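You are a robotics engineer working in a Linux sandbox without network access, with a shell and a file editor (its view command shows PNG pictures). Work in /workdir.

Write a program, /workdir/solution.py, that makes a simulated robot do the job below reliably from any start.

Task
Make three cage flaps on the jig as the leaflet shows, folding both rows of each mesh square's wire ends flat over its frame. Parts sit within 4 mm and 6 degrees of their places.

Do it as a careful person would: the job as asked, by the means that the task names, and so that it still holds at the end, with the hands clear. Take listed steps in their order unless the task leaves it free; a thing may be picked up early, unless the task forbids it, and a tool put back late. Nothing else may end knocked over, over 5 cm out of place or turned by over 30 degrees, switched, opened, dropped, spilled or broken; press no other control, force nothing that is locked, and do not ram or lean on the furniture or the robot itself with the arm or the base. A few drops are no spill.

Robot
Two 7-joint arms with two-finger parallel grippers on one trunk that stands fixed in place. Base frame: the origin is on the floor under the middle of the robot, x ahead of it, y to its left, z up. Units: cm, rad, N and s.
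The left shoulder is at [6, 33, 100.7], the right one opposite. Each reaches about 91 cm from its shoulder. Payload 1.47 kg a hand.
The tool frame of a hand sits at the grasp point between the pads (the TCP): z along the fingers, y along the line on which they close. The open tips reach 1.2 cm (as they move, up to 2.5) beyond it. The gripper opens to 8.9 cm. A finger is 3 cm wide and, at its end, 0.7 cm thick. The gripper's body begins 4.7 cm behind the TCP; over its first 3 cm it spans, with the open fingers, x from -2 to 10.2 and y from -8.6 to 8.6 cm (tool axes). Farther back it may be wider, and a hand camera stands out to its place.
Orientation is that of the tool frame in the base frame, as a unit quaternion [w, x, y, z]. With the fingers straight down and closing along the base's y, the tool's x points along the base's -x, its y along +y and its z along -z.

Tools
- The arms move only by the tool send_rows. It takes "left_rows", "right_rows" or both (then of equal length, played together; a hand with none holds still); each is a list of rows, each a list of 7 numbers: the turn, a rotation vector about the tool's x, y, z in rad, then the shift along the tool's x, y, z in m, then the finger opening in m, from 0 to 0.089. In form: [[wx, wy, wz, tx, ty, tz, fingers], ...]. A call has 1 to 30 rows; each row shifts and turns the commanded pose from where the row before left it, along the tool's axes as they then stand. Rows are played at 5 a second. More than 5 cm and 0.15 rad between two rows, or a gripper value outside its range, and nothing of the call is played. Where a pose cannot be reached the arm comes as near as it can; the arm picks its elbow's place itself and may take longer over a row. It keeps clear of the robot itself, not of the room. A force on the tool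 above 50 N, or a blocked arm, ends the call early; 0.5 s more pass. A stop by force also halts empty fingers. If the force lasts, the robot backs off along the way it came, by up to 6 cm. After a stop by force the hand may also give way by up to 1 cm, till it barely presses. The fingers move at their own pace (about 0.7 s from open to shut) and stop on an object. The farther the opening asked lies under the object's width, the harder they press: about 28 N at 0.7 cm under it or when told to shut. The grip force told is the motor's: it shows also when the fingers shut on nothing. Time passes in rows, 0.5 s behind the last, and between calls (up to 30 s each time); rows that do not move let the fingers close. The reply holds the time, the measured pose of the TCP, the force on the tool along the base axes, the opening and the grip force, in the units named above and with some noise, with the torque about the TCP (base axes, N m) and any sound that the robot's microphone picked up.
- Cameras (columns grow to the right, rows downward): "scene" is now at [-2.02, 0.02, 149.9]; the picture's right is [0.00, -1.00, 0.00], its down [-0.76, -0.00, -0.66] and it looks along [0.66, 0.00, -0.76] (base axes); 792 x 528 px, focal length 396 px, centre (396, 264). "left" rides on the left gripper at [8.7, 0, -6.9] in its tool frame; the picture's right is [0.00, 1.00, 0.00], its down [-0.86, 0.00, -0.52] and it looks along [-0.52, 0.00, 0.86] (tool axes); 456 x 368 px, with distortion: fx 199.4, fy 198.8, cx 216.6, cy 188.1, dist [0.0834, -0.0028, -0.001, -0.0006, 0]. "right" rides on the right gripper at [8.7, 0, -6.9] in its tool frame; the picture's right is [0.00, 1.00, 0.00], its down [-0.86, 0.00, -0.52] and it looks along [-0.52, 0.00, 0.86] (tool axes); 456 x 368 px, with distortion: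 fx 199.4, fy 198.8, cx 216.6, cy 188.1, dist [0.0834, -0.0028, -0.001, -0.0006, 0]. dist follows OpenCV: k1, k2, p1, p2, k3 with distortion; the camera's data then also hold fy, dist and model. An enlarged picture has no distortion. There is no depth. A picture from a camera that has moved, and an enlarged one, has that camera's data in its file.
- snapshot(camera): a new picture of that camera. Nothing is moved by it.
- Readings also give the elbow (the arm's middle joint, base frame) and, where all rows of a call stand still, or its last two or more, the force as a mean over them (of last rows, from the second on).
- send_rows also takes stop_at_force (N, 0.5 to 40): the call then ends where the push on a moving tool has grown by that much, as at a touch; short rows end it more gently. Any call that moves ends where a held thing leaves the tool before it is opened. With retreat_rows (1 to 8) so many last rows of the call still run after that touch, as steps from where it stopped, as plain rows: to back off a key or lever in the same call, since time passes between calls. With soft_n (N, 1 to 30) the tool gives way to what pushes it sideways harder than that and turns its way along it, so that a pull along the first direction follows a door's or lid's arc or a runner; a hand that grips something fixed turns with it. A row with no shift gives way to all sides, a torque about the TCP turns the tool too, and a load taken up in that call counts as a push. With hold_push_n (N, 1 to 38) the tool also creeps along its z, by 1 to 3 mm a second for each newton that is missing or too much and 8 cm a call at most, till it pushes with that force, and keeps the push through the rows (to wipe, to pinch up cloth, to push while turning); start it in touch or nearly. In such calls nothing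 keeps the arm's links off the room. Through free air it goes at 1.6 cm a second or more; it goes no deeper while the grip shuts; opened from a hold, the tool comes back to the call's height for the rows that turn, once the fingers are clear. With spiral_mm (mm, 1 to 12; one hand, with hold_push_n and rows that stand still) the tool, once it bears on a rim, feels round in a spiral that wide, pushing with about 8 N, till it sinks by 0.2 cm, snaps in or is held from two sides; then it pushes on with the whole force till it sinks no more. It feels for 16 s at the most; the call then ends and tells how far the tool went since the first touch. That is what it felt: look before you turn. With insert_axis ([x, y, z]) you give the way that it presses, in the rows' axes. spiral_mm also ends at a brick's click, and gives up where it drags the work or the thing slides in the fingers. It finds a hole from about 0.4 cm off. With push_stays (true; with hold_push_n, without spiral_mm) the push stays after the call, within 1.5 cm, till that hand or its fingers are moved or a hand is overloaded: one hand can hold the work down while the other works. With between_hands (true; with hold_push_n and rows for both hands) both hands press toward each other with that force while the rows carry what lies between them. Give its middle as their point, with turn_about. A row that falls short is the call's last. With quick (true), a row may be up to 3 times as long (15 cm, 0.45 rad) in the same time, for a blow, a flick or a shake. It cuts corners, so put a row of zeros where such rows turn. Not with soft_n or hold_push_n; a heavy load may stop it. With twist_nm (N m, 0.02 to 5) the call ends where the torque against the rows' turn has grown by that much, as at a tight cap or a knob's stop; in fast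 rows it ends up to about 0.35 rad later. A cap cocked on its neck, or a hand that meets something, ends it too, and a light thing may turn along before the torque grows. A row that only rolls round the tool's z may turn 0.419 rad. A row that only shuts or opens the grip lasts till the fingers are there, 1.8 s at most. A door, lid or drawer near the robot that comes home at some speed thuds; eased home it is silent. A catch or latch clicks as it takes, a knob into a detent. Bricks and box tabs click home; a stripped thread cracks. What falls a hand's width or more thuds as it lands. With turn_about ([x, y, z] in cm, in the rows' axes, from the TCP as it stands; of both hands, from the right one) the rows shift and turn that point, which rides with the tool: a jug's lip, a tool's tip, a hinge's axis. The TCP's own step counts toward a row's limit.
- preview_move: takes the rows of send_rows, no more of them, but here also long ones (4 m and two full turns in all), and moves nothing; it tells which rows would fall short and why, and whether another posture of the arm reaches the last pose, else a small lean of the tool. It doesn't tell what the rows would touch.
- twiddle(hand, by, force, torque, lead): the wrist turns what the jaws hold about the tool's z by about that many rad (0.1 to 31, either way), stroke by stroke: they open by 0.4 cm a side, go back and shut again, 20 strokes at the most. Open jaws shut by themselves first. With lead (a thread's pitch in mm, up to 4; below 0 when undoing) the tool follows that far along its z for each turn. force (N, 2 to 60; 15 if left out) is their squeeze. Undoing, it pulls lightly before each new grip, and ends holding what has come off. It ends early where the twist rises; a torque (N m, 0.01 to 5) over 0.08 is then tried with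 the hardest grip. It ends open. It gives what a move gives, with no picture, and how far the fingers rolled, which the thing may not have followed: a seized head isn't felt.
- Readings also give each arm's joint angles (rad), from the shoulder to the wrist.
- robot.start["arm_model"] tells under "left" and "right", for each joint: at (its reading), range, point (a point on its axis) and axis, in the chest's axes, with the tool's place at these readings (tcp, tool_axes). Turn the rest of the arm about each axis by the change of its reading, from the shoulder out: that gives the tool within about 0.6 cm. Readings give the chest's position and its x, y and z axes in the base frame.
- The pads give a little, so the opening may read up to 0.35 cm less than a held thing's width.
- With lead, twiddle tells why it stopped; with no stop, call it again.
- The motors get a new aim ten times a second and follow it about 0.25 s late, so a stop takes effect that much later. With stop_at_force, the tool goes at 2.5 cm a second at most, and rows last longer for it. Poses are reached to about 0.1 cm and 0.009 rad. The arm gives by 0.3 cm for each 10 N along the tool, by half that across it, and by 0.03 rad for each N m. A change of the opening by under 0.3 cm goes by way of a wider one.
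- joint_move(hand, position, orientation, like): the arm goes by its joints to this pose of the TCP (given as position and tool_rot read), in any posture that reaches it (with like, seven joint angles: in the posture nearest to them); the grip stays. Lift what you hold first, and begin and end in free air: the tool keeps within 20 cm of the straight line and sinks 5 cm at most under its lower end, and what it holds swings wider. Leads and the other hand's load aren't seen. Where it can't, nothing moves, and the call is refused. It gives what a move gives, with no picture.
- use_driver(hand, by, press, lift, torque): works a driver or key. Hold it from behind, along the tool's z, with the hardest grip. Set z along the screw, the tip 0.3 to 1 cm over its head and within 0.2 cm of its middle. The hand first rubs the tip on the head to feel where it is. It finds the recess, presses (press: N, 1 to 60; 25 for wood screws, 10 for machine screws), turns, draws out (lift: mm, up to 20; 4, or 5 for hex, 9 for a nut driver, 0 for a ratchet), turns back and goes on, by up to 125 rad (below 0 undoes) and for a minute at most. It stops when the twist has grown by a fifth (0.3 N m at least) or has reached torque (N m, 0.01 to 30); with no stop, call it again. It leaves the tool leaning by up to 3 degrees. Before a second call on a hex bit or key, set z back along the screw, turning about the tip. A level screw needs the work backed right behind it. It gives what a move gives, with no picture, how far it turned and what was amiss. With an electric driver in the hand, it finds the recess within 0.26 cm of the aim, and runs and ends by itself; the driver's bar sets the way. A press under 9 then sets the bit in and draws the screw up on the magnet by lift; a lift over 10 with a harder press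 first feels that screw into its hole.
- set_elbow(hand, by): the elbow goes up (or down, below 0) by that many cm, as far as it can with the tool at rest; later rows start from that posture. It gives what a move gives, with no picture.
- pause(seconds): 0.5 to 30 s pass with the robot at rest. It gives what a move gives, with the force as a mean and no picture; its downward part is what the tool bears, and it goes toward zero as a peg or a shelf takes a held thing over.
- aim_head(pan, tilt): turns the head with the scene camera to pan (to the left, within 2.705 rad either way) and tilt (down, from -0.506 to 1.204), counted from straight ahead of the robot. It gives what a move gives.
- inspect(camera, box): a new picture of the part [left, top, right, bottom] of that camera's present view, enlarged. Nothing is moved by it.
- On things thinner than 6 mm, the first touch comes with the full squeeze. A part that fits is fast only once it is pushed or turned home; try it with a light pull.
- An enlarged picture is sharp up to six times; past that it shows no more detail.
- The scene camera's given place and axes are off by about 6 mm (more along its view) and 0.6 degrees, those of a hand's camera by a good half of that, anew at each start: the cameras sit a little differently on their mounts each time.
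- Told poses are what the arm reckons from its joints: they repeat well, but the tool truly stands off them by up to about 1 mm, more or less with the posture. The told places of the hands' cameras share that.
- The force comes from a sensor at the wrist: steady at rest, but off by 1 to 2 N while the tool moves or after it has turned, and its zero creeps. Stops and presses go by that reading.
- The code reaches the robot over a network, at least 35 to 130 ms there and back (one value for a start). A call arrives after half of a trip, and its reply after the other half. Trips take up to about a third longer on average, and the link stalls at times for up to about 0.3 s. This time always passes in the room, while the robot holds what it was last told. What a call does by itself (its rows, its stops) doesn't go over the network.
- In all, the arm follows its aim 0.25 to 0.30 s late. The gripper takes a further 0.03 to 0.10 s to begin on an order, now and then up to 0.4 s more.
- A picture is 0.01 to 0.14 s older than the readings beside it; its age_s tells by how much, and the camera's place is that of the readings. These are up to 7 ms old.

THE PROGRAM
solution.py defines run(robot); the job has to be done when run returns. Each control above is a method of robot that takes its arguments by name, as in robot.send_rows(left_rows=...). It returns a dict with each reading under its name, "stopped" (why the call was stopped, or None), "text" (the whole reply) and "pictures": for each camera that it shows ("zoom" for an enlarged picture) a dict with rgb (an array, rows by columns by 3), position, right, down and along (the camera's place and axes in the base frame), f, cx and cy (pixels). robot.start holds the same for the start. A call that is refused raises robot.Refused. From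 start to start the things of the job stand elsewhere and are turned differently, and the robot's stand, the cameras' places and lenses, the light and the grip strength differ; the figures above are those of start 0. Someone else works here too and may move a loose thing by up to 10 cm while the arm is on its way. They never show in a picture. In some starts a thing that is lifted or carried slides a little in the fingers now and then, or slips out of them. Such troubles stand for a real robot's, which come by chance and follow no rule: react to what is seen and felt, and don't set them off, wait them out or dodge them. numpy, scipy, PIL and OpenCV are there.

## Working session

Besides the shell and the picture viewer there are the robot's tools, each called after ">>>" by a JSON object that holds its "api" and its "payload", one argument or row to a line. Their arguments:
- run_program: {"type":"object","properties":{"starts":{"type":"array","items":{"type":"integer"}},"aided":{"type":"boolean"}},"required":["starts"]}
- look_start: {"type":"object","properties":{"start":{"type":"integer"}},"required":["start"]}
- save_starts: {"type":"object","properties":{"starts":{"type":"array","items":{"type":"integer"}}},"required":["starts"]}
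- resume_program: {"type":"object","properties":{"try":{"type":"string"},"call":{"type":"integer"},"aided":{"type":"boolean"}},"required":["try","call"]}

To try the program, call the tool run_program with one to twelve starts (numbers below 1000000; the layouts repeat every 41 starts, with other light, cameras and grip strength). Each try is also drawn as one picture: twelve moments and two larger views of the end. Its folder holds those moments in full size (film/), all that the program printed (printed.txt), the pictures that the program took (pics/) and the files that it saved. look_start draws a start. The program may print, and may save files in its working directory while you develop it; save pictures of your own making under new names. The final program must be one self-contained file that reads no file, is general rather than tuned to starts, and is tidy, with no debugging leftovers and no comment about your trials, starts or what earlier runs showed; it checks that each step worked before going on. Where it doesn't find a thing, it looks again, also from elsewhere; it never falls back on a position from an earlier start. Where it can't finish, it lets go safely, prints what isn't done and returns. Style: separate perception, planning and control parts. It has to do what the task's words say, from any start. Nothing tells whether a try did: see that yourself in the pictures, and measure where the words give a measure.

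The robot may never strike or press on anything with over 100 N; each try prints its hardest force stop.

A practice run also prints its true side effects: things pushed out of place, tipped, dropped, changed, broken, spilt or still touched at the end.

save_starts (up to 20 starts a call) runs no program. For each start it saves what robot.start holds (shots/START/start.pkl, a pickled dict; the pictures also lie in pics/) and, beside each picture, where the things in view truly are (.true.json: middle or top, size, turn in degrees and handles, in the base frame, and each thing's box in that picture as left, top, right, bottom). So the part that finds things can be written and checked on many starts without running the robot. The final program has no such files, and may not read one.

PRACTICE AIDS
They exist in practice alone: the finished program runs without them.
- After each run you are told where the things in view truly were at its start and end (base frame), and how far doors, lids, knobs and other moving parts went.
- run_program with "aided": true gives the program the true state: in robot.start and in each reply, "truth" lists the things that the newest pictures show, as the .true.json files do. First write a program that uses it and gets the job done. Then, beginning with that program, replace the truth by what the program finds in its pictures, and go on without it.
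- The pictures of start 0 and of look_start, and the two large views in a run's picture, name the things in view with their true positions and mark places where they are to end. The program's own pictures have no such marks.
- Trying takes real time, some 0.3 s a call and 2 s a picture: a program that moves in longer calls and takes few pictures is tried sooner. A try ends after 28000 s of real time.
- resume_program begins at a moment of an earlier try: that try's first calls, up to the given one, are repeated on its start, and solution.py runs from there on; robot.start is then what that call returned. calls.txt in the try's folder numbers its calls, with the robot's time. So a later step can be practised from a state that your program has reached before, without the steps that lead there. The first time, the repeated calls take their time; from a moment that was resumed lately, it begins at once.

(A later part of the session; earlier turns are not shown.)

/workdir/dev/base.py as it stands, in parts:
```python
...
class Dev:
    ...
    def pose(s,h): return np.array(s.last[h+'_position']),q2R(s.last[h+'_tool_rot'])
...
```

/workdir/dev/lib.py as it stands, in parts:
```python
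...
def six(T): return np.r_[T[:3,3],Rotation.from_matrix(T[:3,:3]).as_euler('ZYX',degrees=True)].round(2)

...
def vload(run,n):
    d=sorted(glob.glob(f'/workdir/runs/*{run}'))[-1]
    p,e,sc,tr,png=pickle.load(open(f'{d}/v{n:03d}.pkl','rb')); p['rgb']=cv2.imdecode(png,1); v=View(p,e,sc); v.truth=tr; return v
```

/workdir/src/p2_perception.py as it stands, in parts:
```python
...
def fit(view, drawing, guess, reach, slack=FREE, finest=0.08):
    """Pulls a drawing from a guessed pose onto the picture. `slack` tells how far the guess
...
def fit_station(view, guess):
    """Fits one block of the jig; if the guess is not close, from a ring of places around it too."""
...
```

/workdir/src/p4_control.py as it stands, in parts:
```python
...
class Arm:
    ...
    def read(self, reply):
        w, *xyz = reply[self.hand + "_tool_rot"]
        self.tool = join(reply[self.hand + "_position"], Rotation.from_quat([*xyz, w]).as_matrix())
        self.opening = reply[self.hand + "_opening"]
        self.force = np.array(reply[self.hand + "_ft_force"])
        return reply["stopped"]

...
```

```bash
cd /workdir; cat src/p5_job.py; cat dev/hooks.py dev/lib.py dev/v.py
```

```text
# ======================================================================================
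# The job
# ======================================================================================

MOST_MISHAPS = 25
FLAT = 84           # a row folded this far lies flat on the frame
EXTENT = {"mesh": corners((-4.5, 4.5), (-4.5, 4.5), (0, 1)), "frame": corners((-6.5, 8), (-6, 6), (0,))}
AREAS = [(4, 38), (4, -36), (3, 0)]         # the middles of the bench's left, right and centre


class GiveUp(Exception):
    """The job cannot be finished."""


class Job:
    def __init__(self, robot):
        self.robot = robot
        self.arms = {hand: Arm(robot, hand) for hand in SHOULDERS}
        self.bench, self.stations, self.loose = None, [], []

    # ---- getting about ---------------------------------------------------------------

    def terrain(self, without=None):
        seated = [part for station in self.stations for part in station.parts.values()]
        return Terrain(self.bench, [part for part in self.loose + seated if part is not without])

    def at_least(self, place, level):
        return raised(place, max(0.0, self.bench[2, 3] + level - place[2, 3]))

    def rise(self, arm):
        if self.bench is not None and arm.aim[2, 3] < self.bench[2, 3] + TRAVEL_LEVEL - 1:
            arm.move(within_reach(arm.hand, self.at_least(arm.aim, TRAVEL_LEVEL)))

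    def park(self, *arms):
        """Takes hands out of each other's way and out of the head camera's sight of the bench."""
        for arm in arms:
            rest = hand_pose(*(SHOULDERS[arm.hand] + [26, 0, 17]))
            if apart(arm.aim, rest)[0] > 1:
                self.rise(arm)
                arm.swing(rest)

    def bring(self, hand, goal):
        """Brings an empty hand to a pose in free air, by way of the travel level."""
        arm = self.arms[hand]
        self.park(*(other for other in self.arms.values() if other is not arm))
        distance, angle = apart(arm.aim, goal)
        if distance > 3 or angle > 10:
            self.rise(arm)
            arm.swing(within_reach(hand, self.at_least(goal, TRAVEL_LEVEL)))
        if apart(arm.aim, goal)[0] > 0.01:
            arm.move(goal)
        return arm

    def nearest_hand(self, place):
        return min(SHOULDERS, key=lambda hand: norm(SHOULDERS[hand] - place[:3, 3]))

    # ---- finding things --------------------------------------------------------------

    def find_bench(self):
        """The head camera and the bench as it sees it; the head turns if the jig is not in view."""
        self.park(*self.arms.values())
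        for pan in (None, 0.0, -0.7, 0.7, -1.3, 1.3):
            if pan is not None:
                self.robot.aim_head(pan=pan, tilt=0.85)
            head = Camera(self.robot, "scene")
            guess = guess_bench(View(head.picture()))
            if guess is not None:
                view = View(head.picture(apply(guess, 1.25 * PLATE)))
                match = fit(view, jig_drawing, guess, 1.2, (4, 4, 4, 0, 0, 4), 0.18)
                if match.found > 130:
                    return head, match.place
        raise GiveUp("the jig was not found")

    def set_up(self):
        """Finds the bench, and measures it closely with each hand that can work on it."""
        self.bench = self.find_bench()[1]
        seen = []
        for drawn in STATIONS[1:]:
            station = Station(self.bench @ drawn)
            self.ready(self.nearest_hand(station.place))
            self.measure(station, 6.0, 2.5)
            seen.append(station.place)
            self.bench = station.place @ inv(drawn)
        across = (seen[0] - seen[1])[:3, 3]
        self.bench = pose(*(seen[0] + seen[1])[:3, 3] / 2,
                          np.degrees(np.arctan2(-across[0], across[1]))) @ inv(STATIONS[0])
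        self.stations = [Station(self.bench @ drawn) for drawn in STATIONS]

    def ready(self, hand):
        """Calibrates a hand's camera over the light board, once."""
        arm = self.arms[hand]
        spots = [self.bench @ hand_pose(x, y, 11, 0, 25) for x in (-4, 0, -7) for y in (29, -29)]
        for spot in sorted(spots, key=lambda spot: strain(hand, spot) > 1):
            if arm.mount_error is not None:
                return
            self.bring(hand, within_reach(hand, spot)).calibrate()
        raise GiveUp(f"the {hand} camera does not show its fingers")

    def watch(self, arm, station, margin=1.0):
        """Looks at a station from where the hand is, and corrects the station's pose."""
        view = arm.look(apply(station.place, corners((-7 - margin, 5.5 + margin), (-4 - margin, 4 + margin), (0, 2))))
        match = fit_station(view, pose(*station.place[:3, 3], yaw_of(station.place)))
        if match is None:
            raise Mishap("the jig's block does not show")
        station.place = match.place
        return view

    def measure(self, station, height=4.5, margin=1.0):
        """Looks at a station with an open, empty hand over it."""
        hand = self.nearest_hand(station.place)
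        arm = self.bring(hand, within_reach(hand, station.place @ hand_pose(-1, 0, height)))
        if arm.asked < WIDE_OPEN:
            arm.grip(WIDE_OPEN)
        return self.watch(arm, station, margin)

    def is_new(self, kind, place, but=None):
        known = self.loose + [part for station in self.stations for part in station.parts.values()]
        return all(apart(place, part.place)[0] > 2 for part in known if part.kind == kind and part is not but)

    def missing(self, kind):
        return (sum(kind not in station.parts for station in self.stations)
                - sum(part.kind == kind for part in self.loose))

    def survey(self):
        """Lists the loose parts anew from the head camera."""
        head, seen_bench = self.find_bench()
        self.loose = []
        for x, y in AREAS:
            wanted = [kind for kind in SEATS if self.missing(kind) > 0]
            if wanted:
                view = View(head.picture(apply(seen_bench, corners((x - 22, x + 22), (y - 21, y + 21), [0]))))
            for kind in wanted:
                plane = seen_bench @ pose(x, y, 0 if kind == "mesh" else RACK_LEVEL + FRAME_WIRE)
                for match in find_parts(view, kind, [plane], 28, 5, (3, 3, 0, 0, 0, 20)):
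                    place = self.bench @ inv(seen_bench) @ match.place
                    if self.is_new(kind, place):
                        self.loose.append(Part(kind, place))

    def sweep(self, kind, target, hand=None, but=None):
        """Searches around a point with a hand camera for parts that may lie at any height or slant."""
        hand = hand or self.nearest_hand(pose(*target))
        self.ready(hand)
        centre = pose(*target[:2], self.bench[2, 3] + 1.5, yaw_of(self.bench))
        arm = self.bring(hand, viewpoint(hand, centre[:3, 3], 27, self.terrain()))
        arm.grip(WIDE_OPEN)
        view = arm.look(apply(centre, corners((-15, 15), (-15, 15), [0])))
        slants = [pose()] + [pose(yaw=a) @ pose(pitch=22) @ pose(yaw=-a) for a in range(0, 360, 60)]
        planes = [raised(centre, z) @ slant for z in (-2, 0, 2) for slant in slants]
        return [match.place for match in find_parts(view, kind, planes, 15, 6)
                if self.is_new(kind, match.place, but)]

    def seek(self, kind):
        """Looks everywhere for parts whose places are not known."""
        self.survey()
        for x, y in itertools.product((-3, 13), (30, -30, 10, -10, 48, -42)):
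            if self.missing(kind) > 0:
                self.loose += [Part(kind, place) for place in self.sweep(kind, apply(self.bench, [x, y, 0]))]

    def find_again(self, part, hand):
        """Looks for a part near its last place, and forgets it if it is not there."""
        places = self.sweep(part.kind, part.place[:3, 3], hand, part)
        if places:
            part.place = min(places, key=lambda place: apart(place, part.place)[0])
        else:
            self.loose.remove(part)

    def spot(self, arm, part, view=None):
        """Corrects the pose of a part that should be near its known place. Says if it is."""
        view = view or arm.look(apply(part.place, 1.3 * EXTENT[part.kind]))
        match = (fit_mesh if part.kind == "mesh" else fit_frame)(view, part.place)
        if match is None:
            planes = [raised(part.place, z) for z in (-2, -1, 0, 1)]
            match = next(iter(find_parts(view, part.kind, planes, 4, 2)), None)
        if match is None or not self.is_new(part.kind, match.place, part):
            return False
        ways = [match.place @ inv(SEATS[part.kind][0]) @ seat for seat in SEATS[part.kind]]
        part.place = min(ways, key=lambda place: apart(place, part.place)[1])
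        return True

    # ---- laying parts ----------------------------------------------------------------

    def next_transfer(self, kind):
        free = [station for station in self.stations if kind not in station.parts]
        options = [plan_transfers(part, free, self.terrain(part)) for part in self.loose if part.kind == kind]
        return choose_transfer(options, free, self.bench)

    def lay_next(self, kind):
        if self.missing(kind) > 0:
            self.seek(kind)
        plan = self.next_transfer(kind)
        if plan is None:
            raise GiveUp(f"no {kind} can be reached")
        self.ready(plan.hand)
        arm, part = self.arms[plan.hand], plan.part
        try:
            plan = self.line_up(arm, plan)
            self.pick(arm, plan)
            self.lay(arm, plan)
        except Mishap:
            self.let_go(arm)
            self.find_again(part, arm.hand)
            raise

    def line_up(self, arm, plan):
        """Comes down over the part in stages, looking and planning anew at each."""
        part = plan.part
        self.bring(arm.hand, within_reach(arm.hand, self.at_least(raised(part.place @ plan.grasp.taken, 5), 8.5)))
        if arm.asked < WIDE_OPEN:
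            arm.grip(WIDE_OPEN)
        for _ in range(4):
            if not self.spot(arm, part):
                raise Mishap(f"the {part.kind} is no longer where it was")
            goal = raised(part.place @ plan.grasp.taken, 2)
            distance, angle = apart(arm.tool, goal)
            if distance < 0.4 and angle < 3:
                return plan
            plan = plan_transfers(part, [plan.station], self.terrain(part), [arm.hand]).get(plan.station)
            if plan is None:
                raise Mishap(f"this hand cannot take the {part.kind} where it lies")
            goal = raised(part.place @ plan.grasp.taken, 2)
            if norm((goal - arm.aim)[:2, 3]) > 1.5 or apart(goal, arm.aim)[1] > 12:
                self.bring(arm.hand, within_reach(arm.hand, self.at_least(goal, 8.5)))
            arm.asked = plan.grasp.gape
            arm.settle(goal)
        raise Mishap(f"the hand does not come to rest over the {part.kind}")

    def pick(self, arm, plan):
        part, grasp = plan.part, plan.grasp
        goal = part.place @ grasp.taken
        part.failed.append(grasp)
        if arm.move(goal, 0.3, touch=4) and apart(arm.tool, goal)[0] > 0.3:
            raise Mishap(f"the fingers met something beside the {part.kind}")
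        arm.grip(grasp.squeeze)
        if not arm.holds(grasp.width):
            raise Mishap(f"the fingers missed the {part.kind}")
        part.failed.pop()
        arm.loaded = True

    def carry(self, arm, part, in_hand, goal, pace=2.0, touch=None):
        """Moves a held part to a pose, keeping track of where it was last."""
        try:
            return arm.move(within_reach(arm.hand, goal @ inv(in_hand)), pace, touch)
        finally:
            part.place = arm.tool @ in_hand

    def lay(self, arm, plan):
        part, station, grasp = plan.part, plan.station, plan.grasp
        in_hand = inv(grasp.held)
        part.place = arm.tool @ in_hand
        if self.carry(arm, part, in_hand, raised(part.place, 1.5), 0.5, touch=6):
            raise Mishap(f"the {part.kind} is caught on something")
        level = self.bench[2, 3] + CARRY_LEVEL
        self.carry(arm, part, in_hand, raised(part.place, max(0.5, level - part.wires()[:, 2].min())))
        if not (arm.holds(grasp.width) and self.spot(arm, part)):
            raise Mishap(f"the {part.kind} is not in the hand")
        in_hand = inv(arm.tool) @ part.place
        over = self.at_least(station.place @ plan.seat, CARRY_LEVEL)
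        beyond = (inv(station.place) @ part.place)[0, 3]
        if part.kind == "frame" and beyond > 2:             # draws the long tail clear of the leaflet
            self.carry(arm, part, in_hand, shifted(part.place, -beyond * station.place[:3, 0]))
        self.carry(arm, part, in_hand, over)

        terrain = self.terrain(part)
        for attempt in range(5):
            view = self.watch(arm, station)
            if not (arm.holds(grasp.width) and self.spot(arm, part, view)):
                raise Mishap(f"the {part.kind} is not in the hand")
            in_hand = inv(arm.tool) @ part.place
            seat = station.place @ plan.seat
            lowest = max(0.05, -terrain.room(seat @ inv(in_hand), grasp.width) + 0.05)
            goal = raised(seat, max(lowest, 1.15))
            misses = apply(part.place, EXTENT[part.kind] * 0.6) - apply(goal, EXTENT[part.kind] * 0.6)
            if norm(misses * [1, 1, 0.5], axis=1).max() < 0.1 + 0.03 * attempt:
                break
            arm.aim = arm.tool
            if attempt:
                self.carry(arm, part, in_hand, raised(goal, 0.3))
            self.carry(arm, part, in_hand, goal, 0.6)
        if lowest < 1.15:
            self.carry(arm, part, in_hand, raised(seat, lowest), 0.15, touch=2.5)
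        arm.loaded = False
        arm.grip(grasp.width + 0.7)
        arm.move(within_reach(arm.hand, raised(arm.aim, 2.2)), 1.0)
        if not (self.spot(arm, part, self.watch(arm, station)) and is_seated(part, station)):
            raise Mishap(f"the {part.kind} did not drop into its place")
        self.loose.remove(part)
        station.parts[part.kind] = part

    def let_go(self, arm):
        """Sets down whatever the hand may hold, and lifts the hand clear."""
        was_loaded, arm.loaded = arm.loaded, False
        if was_loaded and arm.opening > arm.asked + 0.04:
            arm.move(raised(arm.aim, -12), 0.4, touch=3)
        if arm.opening > arm.asked + 0.04 or not was_loaded:
            arm.grip(min(WIDE_OPEN, arm.opening + 0.6))
        self.rise(arm)

    # ---- folding ---------------------------------------------------------------------

    def check(self, station):
        """Looks that both parts still sit on a station, and gives the angles of the two rows."""
        view = self.measure(station)
        mesh, frame = station.parts["mesh"], station.parts["frame"]
        grid = fit(view, grid_drawing, station.place, 0.5)
        wire = fit_frame(view, raised(station.place, FRAME_SEAT))
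        for part, match in ((mesh, grid), (frame, wire)):
            if match is not None and match.share > 0.6:
                part.place = match.place
                if is_seated(part, station):
                    continue
            self.loose.append(station.parts.pop(part.kind))
            raise Mishap(f"a {part.kind} has come off its place")
        angles = row_angles(view, mesh.place)
        if None in angles:
            raise Mishap("a row of wire ends does not show")
        return angles

    def fold(self, station):
        arm = self.arms[self.nearest_hand(station.place)]
        self.ready(arm.hand)
        angles = self.check(station)
        for attempt in range(6):
            if min(angles) >= FLAT:
                station.folded = True
                return
            mesh = station.parts["mesh"].place
            base = pose(*mesh[:2, 3], station.place[2, 3], yaw_of(station.place))
            if min(angles) < 35:
                self.bend_rows(arm, base)
            else:
                for side, angle in zip(SIDES, angles):
                    if angle < FLAT:
                        self.press_row(arm, base, side, angle, 14 + 2 * attempt)
            angles = self.check(station)
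        raise Mishap("a row of wire ends does not lie flat")

    def bend_rows(self, arm, base):
        """Pinches both rows near their tips, which bends them about half way."""
        tool = base @ hand_pose(0, 0, 1.05 + tip_reach(7.35))
        arm.asked = 8.1
        arm.settle(tool, 1.0)
        arm.play([(arm.aim, opening) for opening in (7.0, 6.6, 6.2, 5.8, 5.4)])
        arm.move(raised(tool, 1.2))

    def press_row(self, arm, base, side, angle, force):
        """Presses a half bent row flat with the shut finger tips, following it inward."""
        inward = PRONG * (1 - np.sin(np.radians(angle)))
        top = ROW_KNEE + PRONG * np.cos(np.radians(angle)) + MESH_WIRE + tip_reach(0)
        start = base @ hand_pose(0, side * (2.95 + inward), top + 0.1)
        over = base @ hand_pose(0, side * (2.95 + inward), 1.9 + tip_reach(0))
        arm.move(over)
        if arm.asked:
            arm.grip(0)
        arm.settle(start)
        arm.play([(shifted(arm.aim, -side * inward * k * base[:3, 1]), 0) for k in (0, 0, 0.3, 0.6, 1, 1, 1, 1, 1, 1)],
                 hold_push_n=force)
        arm.move(raised(arm.aim, 2.0), 1.0)
        arm.aim = arm.tool

    # ---- the whole -------------------------------------------------------------------

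    def step(self):
        """Does the next thing in the leaflet's order. Says if there was one."""
        if not self.stations:
            self.set_up()
        for kind in SEATS:
            if any(kind not in station.parts for station in self.stations):
                self.lay_next(kind)
                return True
        for station in sorted(self.stations, key=lambda station: station.place[1, 3]):
            if not station.folded:
                self.fold(station)
                return True
        return False

    def work(self):
        for _ in range(MOST_MISHAPS):
            try:
                while self.step():
                    pass
                return
            except (Mishap, self.robot.Refused) as trouble:
                print("Trying again:", trouble)
        raise GiveUp("too many steps failed")


def is_seated(part, station):
    return any(norm(off[:2, 3]) < 0.35 and abs(off[2, 3]) < 0.2 and tilt_of(off) < 2.5 and abs(yaw_of(off)) < 4
               for off in (inv(station.place @ seat) @ part.place for seat in SEATS[part.kind]))


def run(robot):
    job = Job(robot)
    try:
        job.work()
        print("Three flaps are made.")
    except GiveUp as reason:
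        print("Not finished:", reason)
    job.park(*job.arms.values())


# ---------------- dev hooks (not part of the final file) ----------------
import pickle, time, sys
np.set_printoptions(precision=2, suppress=True, linewidth=200)
_LOG=open('log.txt','w'); _S={'n':0,'truth':None,'clock':0,'call':0}
def L(*a): print(f"[{_S['call']} {_S['clock']:.0f}]",*a,file=_LOG,flush=True)
def six(T): return np.r_[T[:3,3],Rotation.from_matrix(T[:3,:3]).as_euler('ZYX',degrees=True)].round(2).tolist()
def _near(P,rad=9):
    o=[]
    for t in _S['truth'] or []:
        c=np.array(t['centre'])
        if 'frame' in t['name']: c=apply(pose(*c,t['yaw']+90),[-7.16,-.28,0]).round(2)
        if norm(c[:2]-P[:2])<rad and t['name'][-4:] in('uare','rame','ends'):
            o.append(f"row{t['now']}" if 'now' in t else f"{t['name'].split()[-1]}{c.tolist()}{t['yaw']+90},{t['tilt']}")
    return ' '.join(o)
class _Robot:
    def __init__(s,r): s.r=r; s.Refused=r.Refused; s.start=r.start
    def __getattr__(s,k):
        f=getattr(s.r,k)
        def g(**kw):
            _S['call']+=1
            try: r=f(**kw)
            except s.Refused as e: L('REFUSED',k,kw if k!='send_rows' else '',e); raise
            _S['clock']=r.get('clock',_S['clock'])
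            if r.get('truth'): _S['truth']=r['truth']
            if k in('send_rows','joint_move'):
                h=kw.get('hand') or ('left' if 'left_rows' in kw else 'right')
                L('   .',k[:4],h[0],len(kw.get(h+'_rows',[])),{a:b for a,b in kw.items() if a in('stop_at_force','hold_push_n')} or '',r[h+'_position'],'F',r[h+'_ft_force'],'o',r[h+'_opening'],r[h+'_grasp_force'],np.round(r[h+'_joint angles'],1).tolist(),(r['stopped'] or '')[:150])
            return r
        return g
_vi=View.__init__
def _v(s,picture,mount_error=(0,0,0),screens=()):
    _vi(s,picture,mount_error,screens); _S['n']+=1
    pickle.dump(({k:v for k,v in picture.items() if k!='rgb'},mount_error,screens,_S['truth'],cv2.imencode('.png',picture['rgb'])[1]),open(f"v{_S['n']:03d}.pkl",'wb'))
View.__init__=_v
def _wrap(name,after):
    f=getattr(Job,name)
    def g(s,*a,**k):
        try: r=f(s,*a,**k)
        except Mishap as e:
            if not getattr(e,'told',0): L('MISHAP in',name,e); e.told=1
            raise
        after(s,r,*a); return r
    setattr(Job,name,g)
_g=lambda p:p and (p.hand,p.part.kind,six(p.part.place)[:4],'->',round(p.station.place[1,3],1),'w',p.grasp.width,six(p.grasp.taken@pose(roll=180)),round(p.cost,2))
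_wrap('set_up',lambda s,r:L('bench',six(s.bench),[a.mount_error for a in s.arms.values()]))
_wrap('survey',lambda s,r:L('survey',_S['n'],[(p.kind,six(p.place)[:4]) for p in s.loose]))
_wrap('sweep',lambda s,r,*a:L('sweep',_S['n'],[six(p) for p in r],_near(a[1],18)))
_wrap('next_transfer',lambda s,r,*a:L('plan',_g(r)))
_wrap('line_up',lambda s,r,*a:L('lined',_g(r)))
_wrap('watch',lambda s,r,arm,st,*a:L(' watch',_S['n'],six(st.place)))
_wrap('spot',lambda s,r,arm,p,*a:L(' spot',_S['n'],r,six(p.place),'inhand',six(inv(arm.tool@pose(roll=180))@p.place) if arm.loaded else '',_near(p.place[:3,3],6)))
_wrap('lay',lambda s,r,arm,p:L('LAID',p.part.kind,six(inv(p.station.place)@p.part.place)))
_wrap('check',lambda s,r,st:L('CHECK',_S['n'],r,[six(inv(st.place)@p.place) for p in st.parts.values()],_near(st.place[:3,3],6)))
_wrap('fold',lambda s,r,st:L('FOLDED'))
_wrap('step',lambda s,r:None)
_run=run
def run(robot):
    t=time.process_time(); _run(_Robot(robot)); L('cpu',time.process_time()-t)
import pickle,glob,time,sys,os
from PIL import Image
for _f in sorted(glob.glob('/workdir/src/p*.py')): exec(compile(open(_f).read(),_f,'exec'))
np.set_printoptions(precision=3,suppress=True,linewidth=170)
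LAY=pickle.load(open('/workdir/dev/layouts.pkl','rb'))
def load(f):
    p=pickle.load(open(f,'rb'))
    if 'dist' in p:
        K=np.array([[p['f'],0,p['cx']-.5],[0,p['fy'],p['cy']-.5],[0,0,1]]); K2=K.copy(); K2[1,1]=p['f']
        p['rgb']=cv2.undistort(p['rgb'],K,np.array(p['dist']),None,K2)
    return p
def toolof(p,h):
    st=p['read']; q=st[h+'_tool_rot']; return join(st[h+'_position'],Rotation.from_quat(q[1:]+q[:1]).as_matrix())
def bench_true(s):
    L=LAY[s%41]; a=float(L['a']); a=np.degrees(a) if abs(a)<3.2 else a
    return pose(L['J'][0],L['J'][1],75.2,a)@pose(-3.525,-0.68)
def true_pose(t):
    c=t['centre']; T=pose(*c,t['yaw']+90)
    return T@pose(0,0,-0.22) if 'mesh' in t['name'] else T@pose(-7.16,-0.28,0)
def overlay(view,items,k=2):
    im=cv2.resize(np.clip(view.rgb-8,0,255).astype(np.uint8),None,fx=k,fy=k,interpolation=cv2.INTER_CUBIC)
    e=cv2.resize(view.clear,None,fx=k,fy=k,interpolation=cv2.INTER_NEAREST); e=e!=cv2.erode(e,np.ones((3,3))); im[e]=(0,128,255)
    cols=[(255,0,255),(0,255,255),(255,0,0),(0,0,255)]
    for i,(dr,T) in enumerate(items):
        for m in dr(view,T):
            for u in (view.pixels(apply(T,m.points))+.5)*k-.5:
                if abs(u).max()<5000: cv2.circle(im,tuple(int(round(x*4)) for x in u),5,cols[i%4],-1,cv2.LINE_AA,2)
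    return im
def sheet(ims,cols,f='/tmp/m.png',w=None):
    if w: ims=[cv2.resize(i,(w,int(i.shape[0]*w/i.shape[1])),interpolation=cv2.INTER_AREA) for i in ims]
    h=max(i.shape[0] for i in ims); w=max(i.shape[1] for i in ims)
    W=np.zeros((h*((len(ims)+cols-1)//cols),w*cols,3),np.uint8)
    for i,im in enumerate(ims): W[i//cols*h:i//cols*h+im.shape[0],i%cols*w:i%cols*w+im.shape[1]]=im
    Image.fromarray(W).save(f)
def six(T): return np.r_[T[:3,3],Rotation.from_matrix(T[:3,:3]).as_euler('ZYX',degrees=True)].round(2)

import copy
MOUNTS=pickle.load(open('/workdir/dev/mounts.pkl','rb'))
def true_view(s,name):
    p=load(f'/workdir/runs/015_start{s}/{name}.pkl'); v=View(p); c=MOUNTS[(s,name[0])]
    v.origin=v.origin+c[:3]@v.axes; v.axes=Rotation.from_rotvec(c[3:]).as_matrix()@v.axes; v.p=p; return v
def rect(v,T,x0,x1,y0,y1,z,ppc,every=1):
    xs=np.arange(x1,x0,-1/ppc); ys=np.arange(y1,y0,-1/ppc); X,Y=np.meshgrid(xs,ys,indexing='ij')
    uv=v.pixels(apply(T,np.dstack([X,Y,0*X+z]))).astype(np.float32)
    im=np.clip(cv2.remap(v.rgb,uv,None,cv2.INTER_CUBIC)*1.15,0,255).astype(np.uint8); o=im.copy()
    for x in range(int(np.ceil(x0)),int(x1)+1,every):
        r=int(round((x1-x)*ppc)); cv2.line(o,(0,r),(im.shape[1],r),(0,0,255),1)
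    for y in range(int(np.ceil(y0)),int(y1)+1,every):
        c=int(round((y1-y)*ppc)); cv2.line(o,(c,0),(c,im.shape[0]),(0,0,255),1)
    im=(im*.8+o*.2).astype(np.uint8)
    for x in range(int(np.ceil(x0)),int(x1)+1,every): cv2.putText(im,str(x),(0,int(round((x1-x)*ppc))),0,.4,(0,255,255))
    for y in range(int(np.ceil(y0)),int(y1)+1,every): cv2.putText(im,str(y),(int(round((y1-y)*ppc)),12),0,.35,(0,255,255))
    return im

def screens(p,hand): return [apply(toolof(p,hand),so) for so in finger_solids(p['read'][hand+'_opening'])]
def vload(run,n):
    d=sorted(glob.glob(f'/workdir/runs/*{run}'))[-1]
    p,e,sc,tr,png=pickle.load(open(f'{d}/v{n:03d}.pkl','rb')); p['rgb']=cv2.imdecode(png,1); v=View(p,e,sc); v.truth=tr; return v
exec(open('/workdir/dev/lib.py').read())
# usage: v.py cols width run:n,n,n run:n ...
ims=[]
for a in sys.argv[3:]:
    run,ns=a.split(':')
    for n in ns.split(','):
        im=overlay(vload(run,int(n)),[]); cv2.putText(im,f'{run}:{n}',(12,36),0,1,(255,255,0),2); ims.append(im)
sheet(ims,int(sys.argv[1]),w=int(sys.argv[2]))
```

```bash
cd /workdir; grep -v '   \. \|watch' runs/017_start4/log.txt | cut -c1-260 | sed -n 1,200p | tail -42; python3 dev/v.py 3 620 017_start4:31,33,34,37,38,42
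```

```text
[102 117]  spot 31 True [71.93, -37.66, 80.86, -0.43, -0.01, 0.52] inhand [0.28, 0.02, -1.43, -0.09, 0.1, -0.17] frame[71.84, -37.68, 80.8]0.0,0
[105 124]  spot 32 True [65.08, -0.07, 80.82, -0.15, 0.12, 0.46] inhand [0.29, 0.02, -1.46, -0.15, 0.12, 0.0] square[65.1, 0.1, 78.4]180.0,0 frame[65.04, -0.08, 80.8]0.0,0 row0.0 row0.0
[107 125]  spot 33 True [65.03, 0.0, 80.04, 0.33, 0.06, -0.25] inhand [0.27, 0.03, -1.43, -0.01, 0.17, -0.25] square[65.1, 0.1, 78.4]180.0,0 frame[64.95, -0.1, 80.0]1.0,1 row0.0 row0.0
[110 128]  spot 34 True [65.04, -0.07, 79.22, 0.86, -1.49, -9.65] inhand  square[65.1, 0.1, 78.4]180.0,0 frame[64.95, -0.1, 79.3]1.0,10 row0.0 row0.0
[110 128] MISHAP in lay the frame did not drop into its place
[115 133] sweep 35 [[64.96, -0.04, 79.23, 1.04, -1.26, -8.83]] square[65.0, 12.6, 78.4]0.0,0 square[65.1, 0.1, 78.4]180.0,0 square[65.1, -12.5, 78.4]180.0,0 frame[64.95, -0.1, 79.3]1.0,10 row-0.0 row0.0 row-0.0 row-0.0
[115 133] plan ('left', 'frame', [64.96, -0.04, 79.23, 1.04], '->', np.float64(12.6), 'w', 0.22, [6.86, 4.91, 2.21, 8.0, -10.0, -0.0], np.float64(5.93))
[120 143]  spot 36 True [65.09, -0.06, 79.17, 1.24, -1.47, -10.19] inhand  square[65.1, 0.1, 78.4]180.0,0 frame[64.95, -0.1, 79.3]1.0,10 row0.0 row0.0
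[122 144]  spot 37 True [65.09, -0.05, 79.15, 1.27, -1.57, -9.92] inhand  square[65.1, 0.1, 78.4]180.0,0 frame[64.95, -0.1, 79.3]1.0,10 row0.0 row0.0
[122 144] lined ('left', 'frame', [65.09, -0.05, 79.15, 1.27], '->', np.float64(12.6), 'w', 0.22, [6.86, 4.91, 2.21, 8.0, -10.0, -0.0], np.float64(5.93))
[127 150]  spot 38 False [65.0, -0.04, 81.52, 1.32, -1.43, -9.72] inhand [-7.75, -3.9, -0.88, -8.12, 9.9, -1.41] square[65.1, 0.1, 78.4]180.0,0 frame[64.95, -0.0, 81.7]1.0,10 row0.0 row0.0
[127 150] MISHAP in lay the frame is not in the hand
[133 158] sweep 39 [[64.99, -0.03, 79.16, 1.38, -1.03, -8.96]] square[65.0, 12.6, 78.4]0.0,0 square[65.1, 0.1, 78.4]180.0,0 square[65.1, -12.5, 78.4]180.0,0 frame[64.95, -0.1, 79.3]1.0,10 row0.0 row0.0 row-0.0 row-0.0 row-0.0
[133 158] plan ('left', 'frame', [64.99, -0.03, 79.16, 1.38], '->', np.float64(12.6), 'w', 0.22, [6.86, 4.91, 2.21, 8.0, -10.0, -0.0], np.float64(5.93))
[136 164]  spot 40 True [65.07, -0.03, 79.19, 1.42, -1.47, -10.21] inhand  square[65.1, 0.1, 78.4]180.0,0 frame[64.95, -0.1, 79.3]1.0,10 row0.0 row0.0
[138 165]  spot 41 True [65.06, -0.06, 79.14, 1.41, -1.57, -9.92] inhand  square[65.1, 0.1, 78.4]180.0,0 frame[64.95, -0.1, 79.3]1.0,10 row0.0 row0.0
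[138 165] lined ('left', 'frame', [65.06, -0.06, 79.14, 1.41], '->', np.float64(12.6), 'w', 0.22, [6.86, 4.91, 2.21, 8.0, -10.0, -0.0], np.float64(5.93))
[143 171]  spot 42 False [65.13, 0.06, 81.5, 1.43, -1.44, -9.96] inhand [-7.75, -3.9, -0.88, -8.12, 9.9, -1.41] square[65.1, 0.1, 78.4]180.0,0 frame[65.05, -0.0, 81.7]1.0,10 row0.0 row0.0
[143 171] MISHAP in lay the frame is not in the hand
[149 179] sweep 43 [[65.11, -0.01, 79.13, 1.54, -1.17, -9.12]] square[65.0, 12.6, 78.4]0.0,0 square[65.1, 0.1, 78.4]180.0,0 square[65.1, -12.5, 78.4]180.0,0 frame[65.05, -0.0, 79.3]1.0,10 row0.0 row-0.0 row-0.0 row-0.0 row0.0
[149 179] plan ('left', 'frame', [65.11, -0.01, 79.13, 1.54], '->', np.float64(12.6), 'w', 0.22, [6.86, 4.91, 2.21, 8.0, -10.0, -0.0], np.float64(5.93))
[152 185]  spot 44 True [65.17, 0.01, 79.21, 1.59, -1.51, -10.07] inhand  square[65.1, 0.1, 78.4]180.0,0 frame[65.05, -0.0, 79.3]1.0,10 row0.0 row0.0
[154 186]  spot 45 True [65.17, -0.01, 79.16, 1.58, -1.65, -9.77] inhand  square[65.1, 0.1, 78.4]180.0,0 frame[65.05, -0.0, 79.3]1.0,10 row0.0 row0.0
[154 186] lined ('left', 'frame', [65.17, -0.01, 79.16, 1.58], '->', np.float64(12.6), 'w', 0.22, [6.86, 4.91, 2.21, 8.0, -10.0, -0.0], np.float64(5.93))
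[159 192]  spot 46 False [65.16, 0.07, 81.47, 1.57, -1.77, -9.95] inhand [-7.75, -3.9, -0.88, -8.12, 9.9, -1.41] square[65.1, 0.1, 78.4]180.0,0 frame[64.95, 0.1, 81.7]1.0,10 row0.0 row0.0
[159 192] MISHAP in lay the frame is not in the hand
[165 200] sweep 47 [[65.03, 0.13, 78.52, 0.83, -0.46, -0.48]] square[65.0, 12.6, 78.4]0.0,0 square[65.1, 0.0, 78.4]180.0,0 square[65.1, -12.5, 78.4]180.0,0 frame[64.95, -0.0, 78.5]1.0,0 row0.0 row-0.0 row-0.0 row-0.0 row0.0
[165 200] plan ('left', 'frame', [65.03, 0.13, 78.52, 0.83], '->', np.float64(0.1), 'w', 0.22, [6.46, 4.85, 2.35, 8.0, -20.0, -0.0], np.float64(6.41))
[168 206]  spot 48 True [65.1, 0.1, 78.46, 0.91, -0.07, -0.21] inhand  square[65.1, 0.0, 78.4]180.0,0 frame[64.95, -0.0, 78.5]1.0,0 row0.0 row0.0
[170 207]  spot 49 True [65.11, 0.1, 78.4, 1.0, -1.07, 0.25] inhand  square[65.1, 0.0, 78.4]180.0,0 frame[64.95, -0.0, 78.5]1.0,0 row0.0 row0.0
[170 207] lined ('left', 'frame', [65.11, 0.1, 78.4, 1.0], '->', np.float64(0.1), 'w', 0.22, [6.46, 4.85, 2.35, 8.0, -20.0, -0.0], np.float64(6.41))
[175 213]  spot 50 False [65.11, 0.19, 80.86, 0.8, -0.9, 0.37] inhand [-7.45, -3.9, 0.2, -8.5, 19.8, -2.9] square[65.1, 0.1, 78.4]181.0,0 frame[64.95, 0.1, 80.9]1.0,0 row0.0 row0.0
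[175 213] MISHAP in lay the frame is not in the hand
[181 221] sweep 51 [[65.01, 0.18, 78.54, 0.87, -0.56, -0.75]] square[65.1, 12.6, 78.4]0.0,0 square[65.1, 0.1, 78.4]181.0,0 square[65.1, -12.5, 78.4]180.0,0 frame[64.95, 0.1, 78.5]1.0,0 row0.0 row-0.0 row-0.0 row-0.0 row0.0
[181 221] plan ('left', 'frame', [65.01, 0.18, 78.54, 0.87], '->', np.float64(0.1), 'w', 0.22, [6.46, 4.85, 2.35, 8.0, -20.0, -0.0], np.float64(6.41))
[184 227]  spot 52 True [65.05, 0.15, 78.46, 0.95, -0.08, -0.15] inhand  square[65.1, 0.1, 78.4]181.0,0 frame[64.95, 0.1, 78.5]1.0,0 row0.0 row0.0
[186 228]  spot 53 True [65.07, 0.15, 78.4, 1.01, -1.1, 0.49] inhand  square[65.1, 0.1, 78.4]181.0,0 frame[64.95, 0.1, 78.5]1.0,0 row0.0 row0.0
[186 228] lined ('left', 'frame', [65.07, 0.15, 78.4, 1.01], '->', np.float64(0.1), 'w', 0.22, [6.46, 4.85, 2.35, 8.0, -20.0, -0.0], np.float64(6.41))
[191 234]  spot 54 False [65.0, 0.19, 80.93, 0.77, -1.02, 0.27] inhand [-7.45, -3.9, 0.2, -8.5, 19.8, -2.9] square[65.1, 0.1, 78.4]181.0,0 frame[64.95, 0.1, 81.0]1.0,0 row0.0 row0.0
[191 234] MISHAP in lay the frame is not in the hand
[197 241] sweep 55 [[64.99, 0.2, 78.56, 0.79, -0.6, -0.62]] square[65.1, 12.6, 78.4]0.0,0 square[65.1, 0.1, 78.4]181.0,0 square[65.1, -12.5, 78.4]180.0,0 frame[64.95, 0.1, 78.5]1.0,0 row-0.0 row-0.0 row-0.0 row0.0
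[198 247] cpu 29.109393602999997
```

View /tmp/m.png

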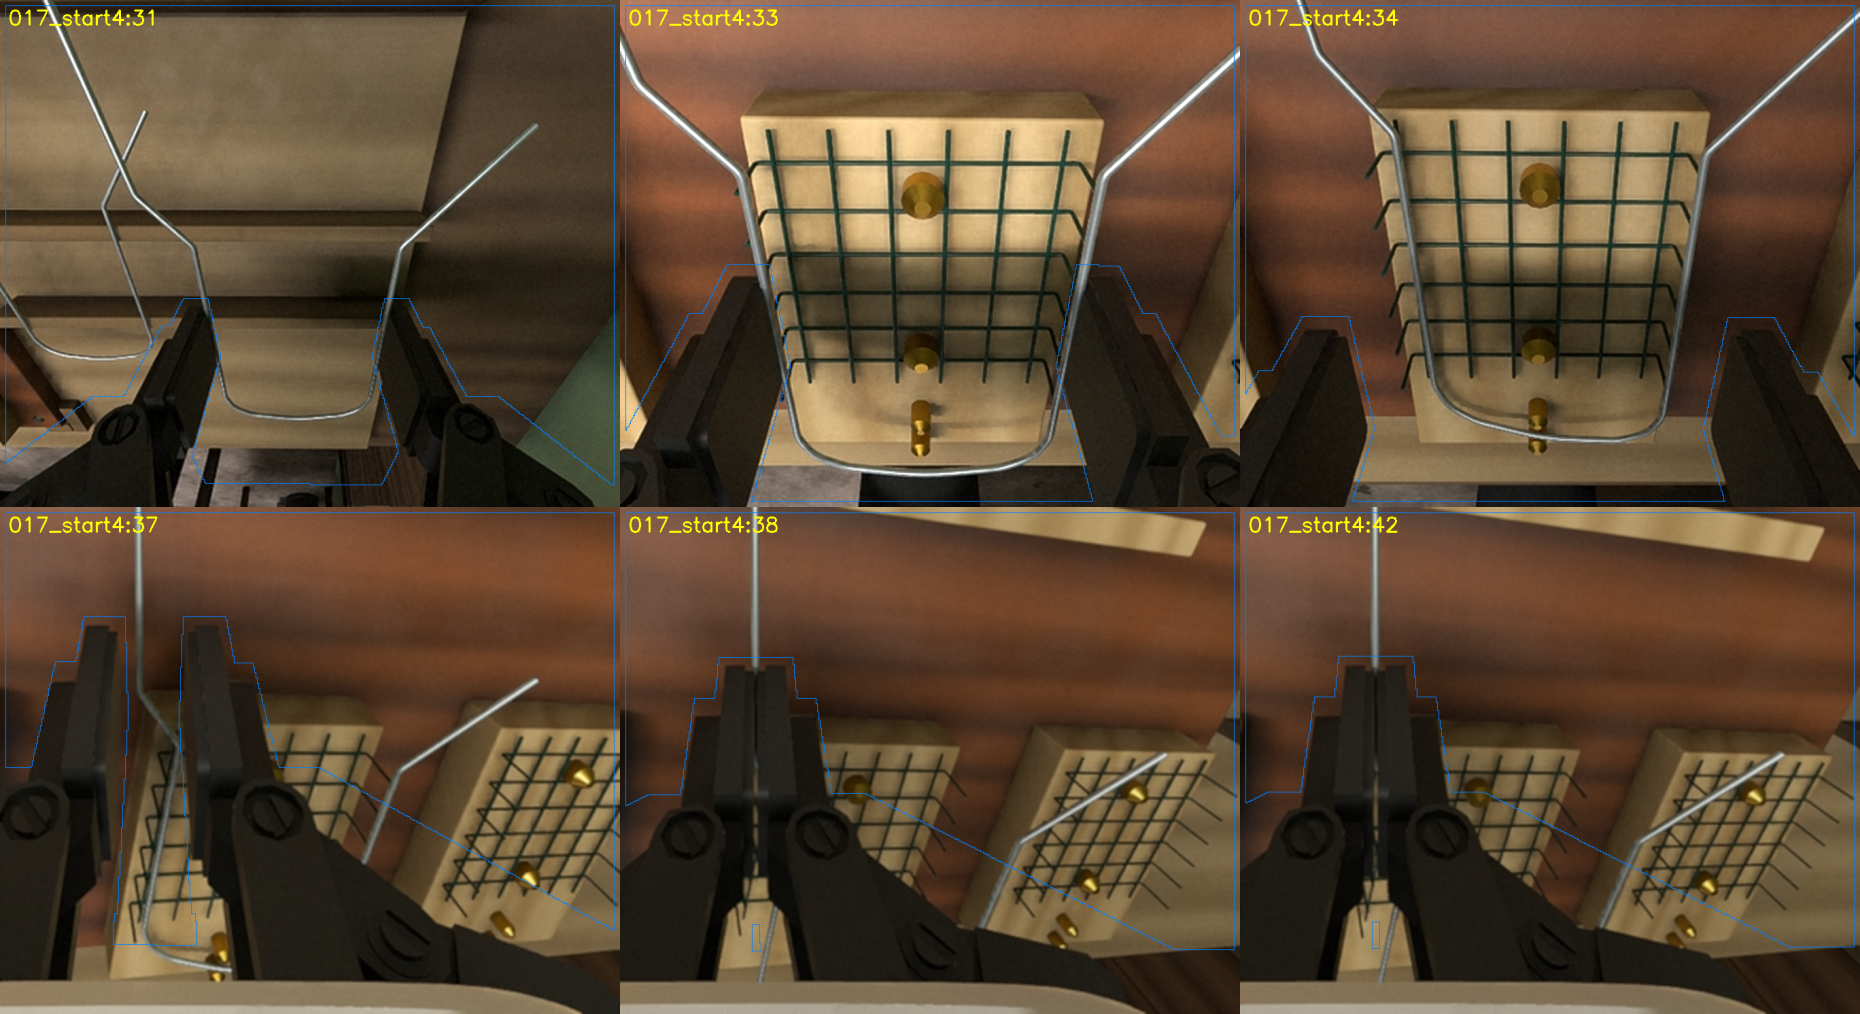

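View /workdir/start0/pics/000_scene.png

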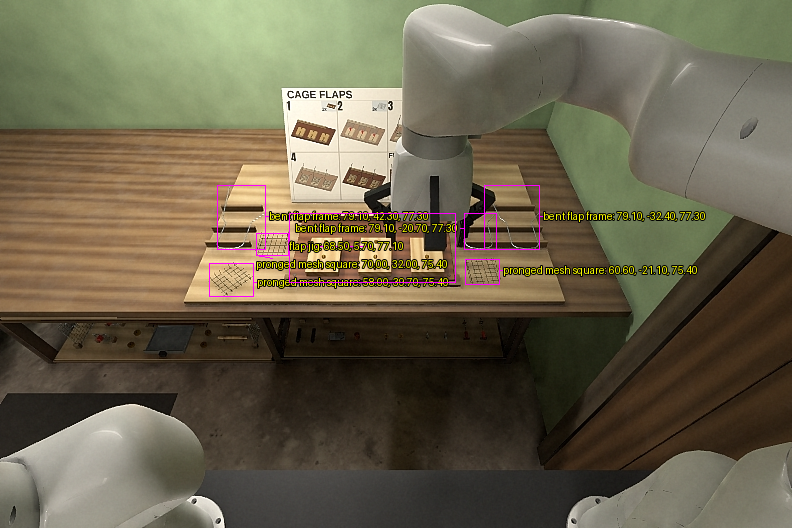

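```bash
cd /workdir; sed -n '/^\[99 /,/^\[111 /p' runs/017_start4/log.txt | cut -c1-230; cat > /tmp/a1.py <<'E'
exec(open('/workdir/dev/lib.py').read())
for n in (32,33,34,36,48):
    v=vload('017_start4',n)
    st=fit_station(v,pose(65,0,78.2))
    g=fit(v,grid_drawing,pose(65.05,0.05,78.2),0.5); g2=fit(v,grid_drawing,st.place if st else g.place,0.5,(1,1,0.02,.2,.2,5))
    print(n,st and six(st.place),'grid',six(g.place),g.found,g.seen,six(g2.place))
    print('   ',[(t['name'][-6:],t['centre'],t.get('yaw'),t.get('size')) for t in v.truth if abs(t['centre'][1])<5])
E
python3 /tmp/a1.py; head -30 dev/e9.py; grep -n 'def ' dev/base.py
```

```text
[99 115]    . send r 2  [71.7, -37.69, 78.77] F [0.2, -0.1, 0.3] o 6.88 16.5 [-0.1, 0.9, 0.0, 1.3, 0.0, 1.0, -0.1] 
[100 116]    . send r 3 {'stop_at_force': 6} [71.67, -37.69, 80.26] F [0.1, 0.1, -0.9] o 6.88 16.2 [-0.1, 0.8, 0.0, 1.3, 0.0, 1.0, -0.1] 
[101 117]    . send r 3  [71.64, -37.69, 82.29] F [0.0, 0.0, -0.5] o 6.88 16.4 [-0.1, 0.8, 0.0, 1.3, 0.0, 1.0, -0.1] 
[102 117]  spot 31 True [71.93, -37.66, 80.86, -0.43, -0.01, 0.52] inhand [0.28, 0.02, -1.43, -0.09, 0.1, -0.17] frame[71.84, -37.68, 80.8]0.0,0
[103 119]    . send r 5  [64.86, -37.81, 82.35] F [0.3, -0.1, -0.1] o 6.88 16.1 [-0.1, 0.6, 0.0, 1.7, 0.0, 0.9, -0.1] 
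[104 124]    . send r 20  [64.79, -0.1, 82.28] F [-0.2, -0.1, -0.4] o 6.88 16.2 [0.5, 0.9, 0.1, 1.2, -0.1, 1.1, 0.5] 
[105 124]  watch 32 [65.02, 0.03, 78.2, -0.15, 0.12, 0.18]
[105 124]  spot 32 True [65.08, -0.07, 80.82, -0.15, 0.12, 0.46] inhand [0.29, 0.02, -1.46, -0.15, 0.12, 0.0] square[65.1, 0.1, 78.4]180.0,0 frame[65.04, -0.08, 80.8]0.0,0 row0.0 row0.0
[106 125]    . send r 2  [64.75, -0.03, 81.47] F [-0.6, -0.6, 1.2] o 6.88 16.4 [0.5, 0.9, 0.1, 1.2, -0.1, 1.1, 0.5] 
[107 125]  watch 33 [65.0, 0.03, 78.19, -0.11, 0.17, 0.13]
[107 125]  spot 33 True [65.03, 0.0, 80.04, 0.33, 0.06, -0.25] inhand [0.27, 0.03, -1.43, -0.01, 0.17, -0.25] square[65.1, 0.1, 78.4]180.0,0 frame[64.95, -0.1, 80.0]1.0,1 row0.0 row0.0
[108 126]    . send r 2  [64.69, 0.01, 81.41] F [0.1, 0.1, -0.3] o 7.56 0.1 [0.5, 0.9, 0.1, 1.2, -0.1, 1.1, 0.5] 
[109 128]    . send r 4  [64.73, 0.03, 83.62] F [-0.3, 0.1, 0.0] o 7.56 0.0 [0.5, 0.9, 0.1, 1.2, -0.1, 1.1, 0.5] 
[110 128]  watch 34 [65.04, 0.07, 78.24, -0.14, 0.04, 0.13]
[110 128]  spot 34 True [65.04, -0.07, 79.22, 0.86, -1.49, -9.65] inhand  square[65.1, 0.1, 78.4]180.0,0 frame[64.95, -0.1, 79.3]1.0,10 row0.0 row0.0
[110 128] MISHAP in lay the frame did not drop into its place
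[111 129]    . send r 2  [64.73, 0.02, 83.61] F [-0.3, -0.3, -0.3] o 8.15 0.0 [0.5, 0.9, 0.1, 1.2, -0.1, 1.1, 0.5] 
32 [65.02  0.03 78.2  -0.15  0.12  0.18] grid [65.07  0.09 78.2  -0.13 -0.06  0.39] 140 144 [65.07  0.09 78.2  -0.1   0.08  0.22]
    [('square', [65.1, 0.1, 78.4], 90.0, [7.3, 8.0, 0.5]), (' frame', [72.2, 0.2, 80.8], -90.0, [13.2, 26.0, 0.3]), ('e ends', [65.1, -3.5, 79.1], None, None), ('e ends', [65.1, 3.7, 79.1], None, None), ('ap jig', [68.5, 0.8, 77.1], -90.0, [39.5, 23.0, 3.9]), (' board', [78.5, 0.0, 75.6], -90.0, [88.0, 54.0, 3.2]), ('eaflet', [95.8, 4.0, 88.5], -90.0, [42.0, 19.3, 26.5])]
33 [65.    0.03 78.19 -0.11  0.17  0.13] grid [65.08  0.1  78.22  0.08 -0.1   0.32] 140 144 [65.06  0.1  78.2   0.1   0.13  0.17]
    [('square', [65.1, 0.1, 78.4], 90.0, [7.3, 8.0, 0.5]), (' frame', [72.1, 0.3, 80.0], -89.0, [13.2, 26.0, 0.3]), ('e ends', [65.1, -3.5, 79.1], None, None), ('e ends', [65.1, 3.7, 79.1], None, None), ('ap jig', [68.5, 0.8, 77.1], -90.0, [39.5, 23.0, 3.9]), (' board', [78.5, 0.0, 75.6], -90.0, [88.0, 54.0, 3.2]), ('eaflet', [95.8, 4.0, 88.5], -90.0, [42.0, 19.3, 26.5])]
34 [65.04  0.07 78.24 -0.13  0.04  0.13] grid [65.09  0.15 78.21 -0.16  0.08  0.34] 133 144 [65.11  0.15 78.23 -0.13  0.02  0.17]
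    [('square', [65.1, 0.1, 78.4], 90.0, [7.3, 8.0, 0.5]), (' frame', [72.1, 0.3, 79.3], -89.0, [13.2, 26.0, 0.3]), ('e ends', [65.1, -3.5, 79.1], None, None), ('e ends', [65.1, 3.7, 79.1], None, None), ('ap jig', [68.5, 0.8, 77.1], -90.0, [39.5, 23.0, 3.9]), (' board', [78.5, 0.0, 75.6], -90.0, [88.0, 54.0, 3.2]), ('eaflet', [95.8, 4.0, 88.5], -90.0, [42.0, 19.3, 26.5])]
36 [65.16  0.14 78.26  0.28  0.12 -0.03] grid [65.17  0.16 78.18  0.27  0.09 -0.2 ] 137 144 [65.23  0.2  78.25  0.25  0.06 -0.01]
    [('square', [65.1, 0.1, 78.4], 90.0, [7.3, 8.0, 0.5]), (' frame', [72.1, 0.3, 79.3], -89.0, [13.2, 26.0, 0.3]), ('e ends', [65.1, 3.7, 79.1], None, None), ('ap jig', [68.5, 0.8, 77.1], -90.0, [39.5, 23.0, 3.9]), ('e ends', [65.1, -3.5, 79.1], None, None), (' board', [78.5, 0.0, 75.6], -90.0, [88.0, 54.0, 3.2]), ('eaflet', [95.8, 4.0, 88.5], -90.0, [42.0, 19.3, 26.5])]
48 [65.17  0.13 78.25  0.19  0.03 -0.01] grid [65.22  0.12 78.25  0.77 -0.24 -0.39] 127 137 [65.22  0.12 78.24  0.66 -0.01 -0.05]
    [('square', [65.1, 0.0, 78.4], 90.0, [7.3, 8.0, 0.5]), (' frame', [72.1, 0.4, 78.5], -89.0, [13.2, 26.0, 0.3]), ('e ends', [65.1, 3.6, 79.1], None, None), ('ap jig', [68.5, 0.8, 77.1], -90.0, [39.5, 23.0, 3.9]), ('e ends', [65.1, -3.6, 79.1], None, None), (' board', [78.5, 0.0, 75.6], -90.0, [88.0, 54.0, 3.2]), ('eaflet', [95.8, 4.0, 88.5], -90.0, [42.0, 19.3, 26.5])]
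def run(robot):
    d=Dev(robot); h='left'
    R=toolR(0); B=np.array([64.92,12.4,78.2])
    d.jm(h,B+[0,0,7],R,like=[0.3,0.6,0,1.3,0,1.2,0.3]); print(d.last['left_joint angles'])
    for o in (3.0,4.0,4.6,5.0,5.36,5.7,6.1):
        d.go(h,B+[0,0,1.7+tip(o)],R,o=o,still=3)
        d.go(h,B+[0,0,-0.1+tip(o)],R,step=0.12,stop_at_force=2)
        d.show(h,f'o {o} tip height {d.pose(h)[0][2]-tip(o)-78.2:.2f}')
        d.go(h,B+[0,0,1.7+tip(o)],R)
    r=d.snap(h,'g5'); brief(r,B)
7:def q2R(q): return Rot.from_quat([q[1],q[2],q[3],q[0]]).as_matrix()
8:def R2q(R):
10:def toolR(yaw,tilt=0.0,roll=0.0):
18:    def __init__(s,robot):
25:    def pose(s,h): return np.array(s.last[h+'_position']),q2R(s.last[h+'_tool_rot'])
26:    def show(s,h,tag=''):
29:    def truth(s,r=None,key=''):
32:    def jm(s,h,p,R,like=None):
35:    def rows(s,h,rows,**kw):
37:    def path(s,h,pts,**kw):
52:    def go(s,h,p,R=None,o=None,step=3.0,still=0,fine=0.25,**kw):
62:    def grip(s,h,o,n=2):
65:    def zoom(s,cam,box,name):
69:    def snap(s,cam,name):
73:    def zoom_at(s,h,P,half,name):
79:def view(P,dist,yaw,tilt):
82:def tip(o): return 1.2+np.sqrt(5.5**2-(o/2-0.9)**2)-4.204
83:def near(r,P,rad=12):
86:def brief(r,P,rad=8):
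```

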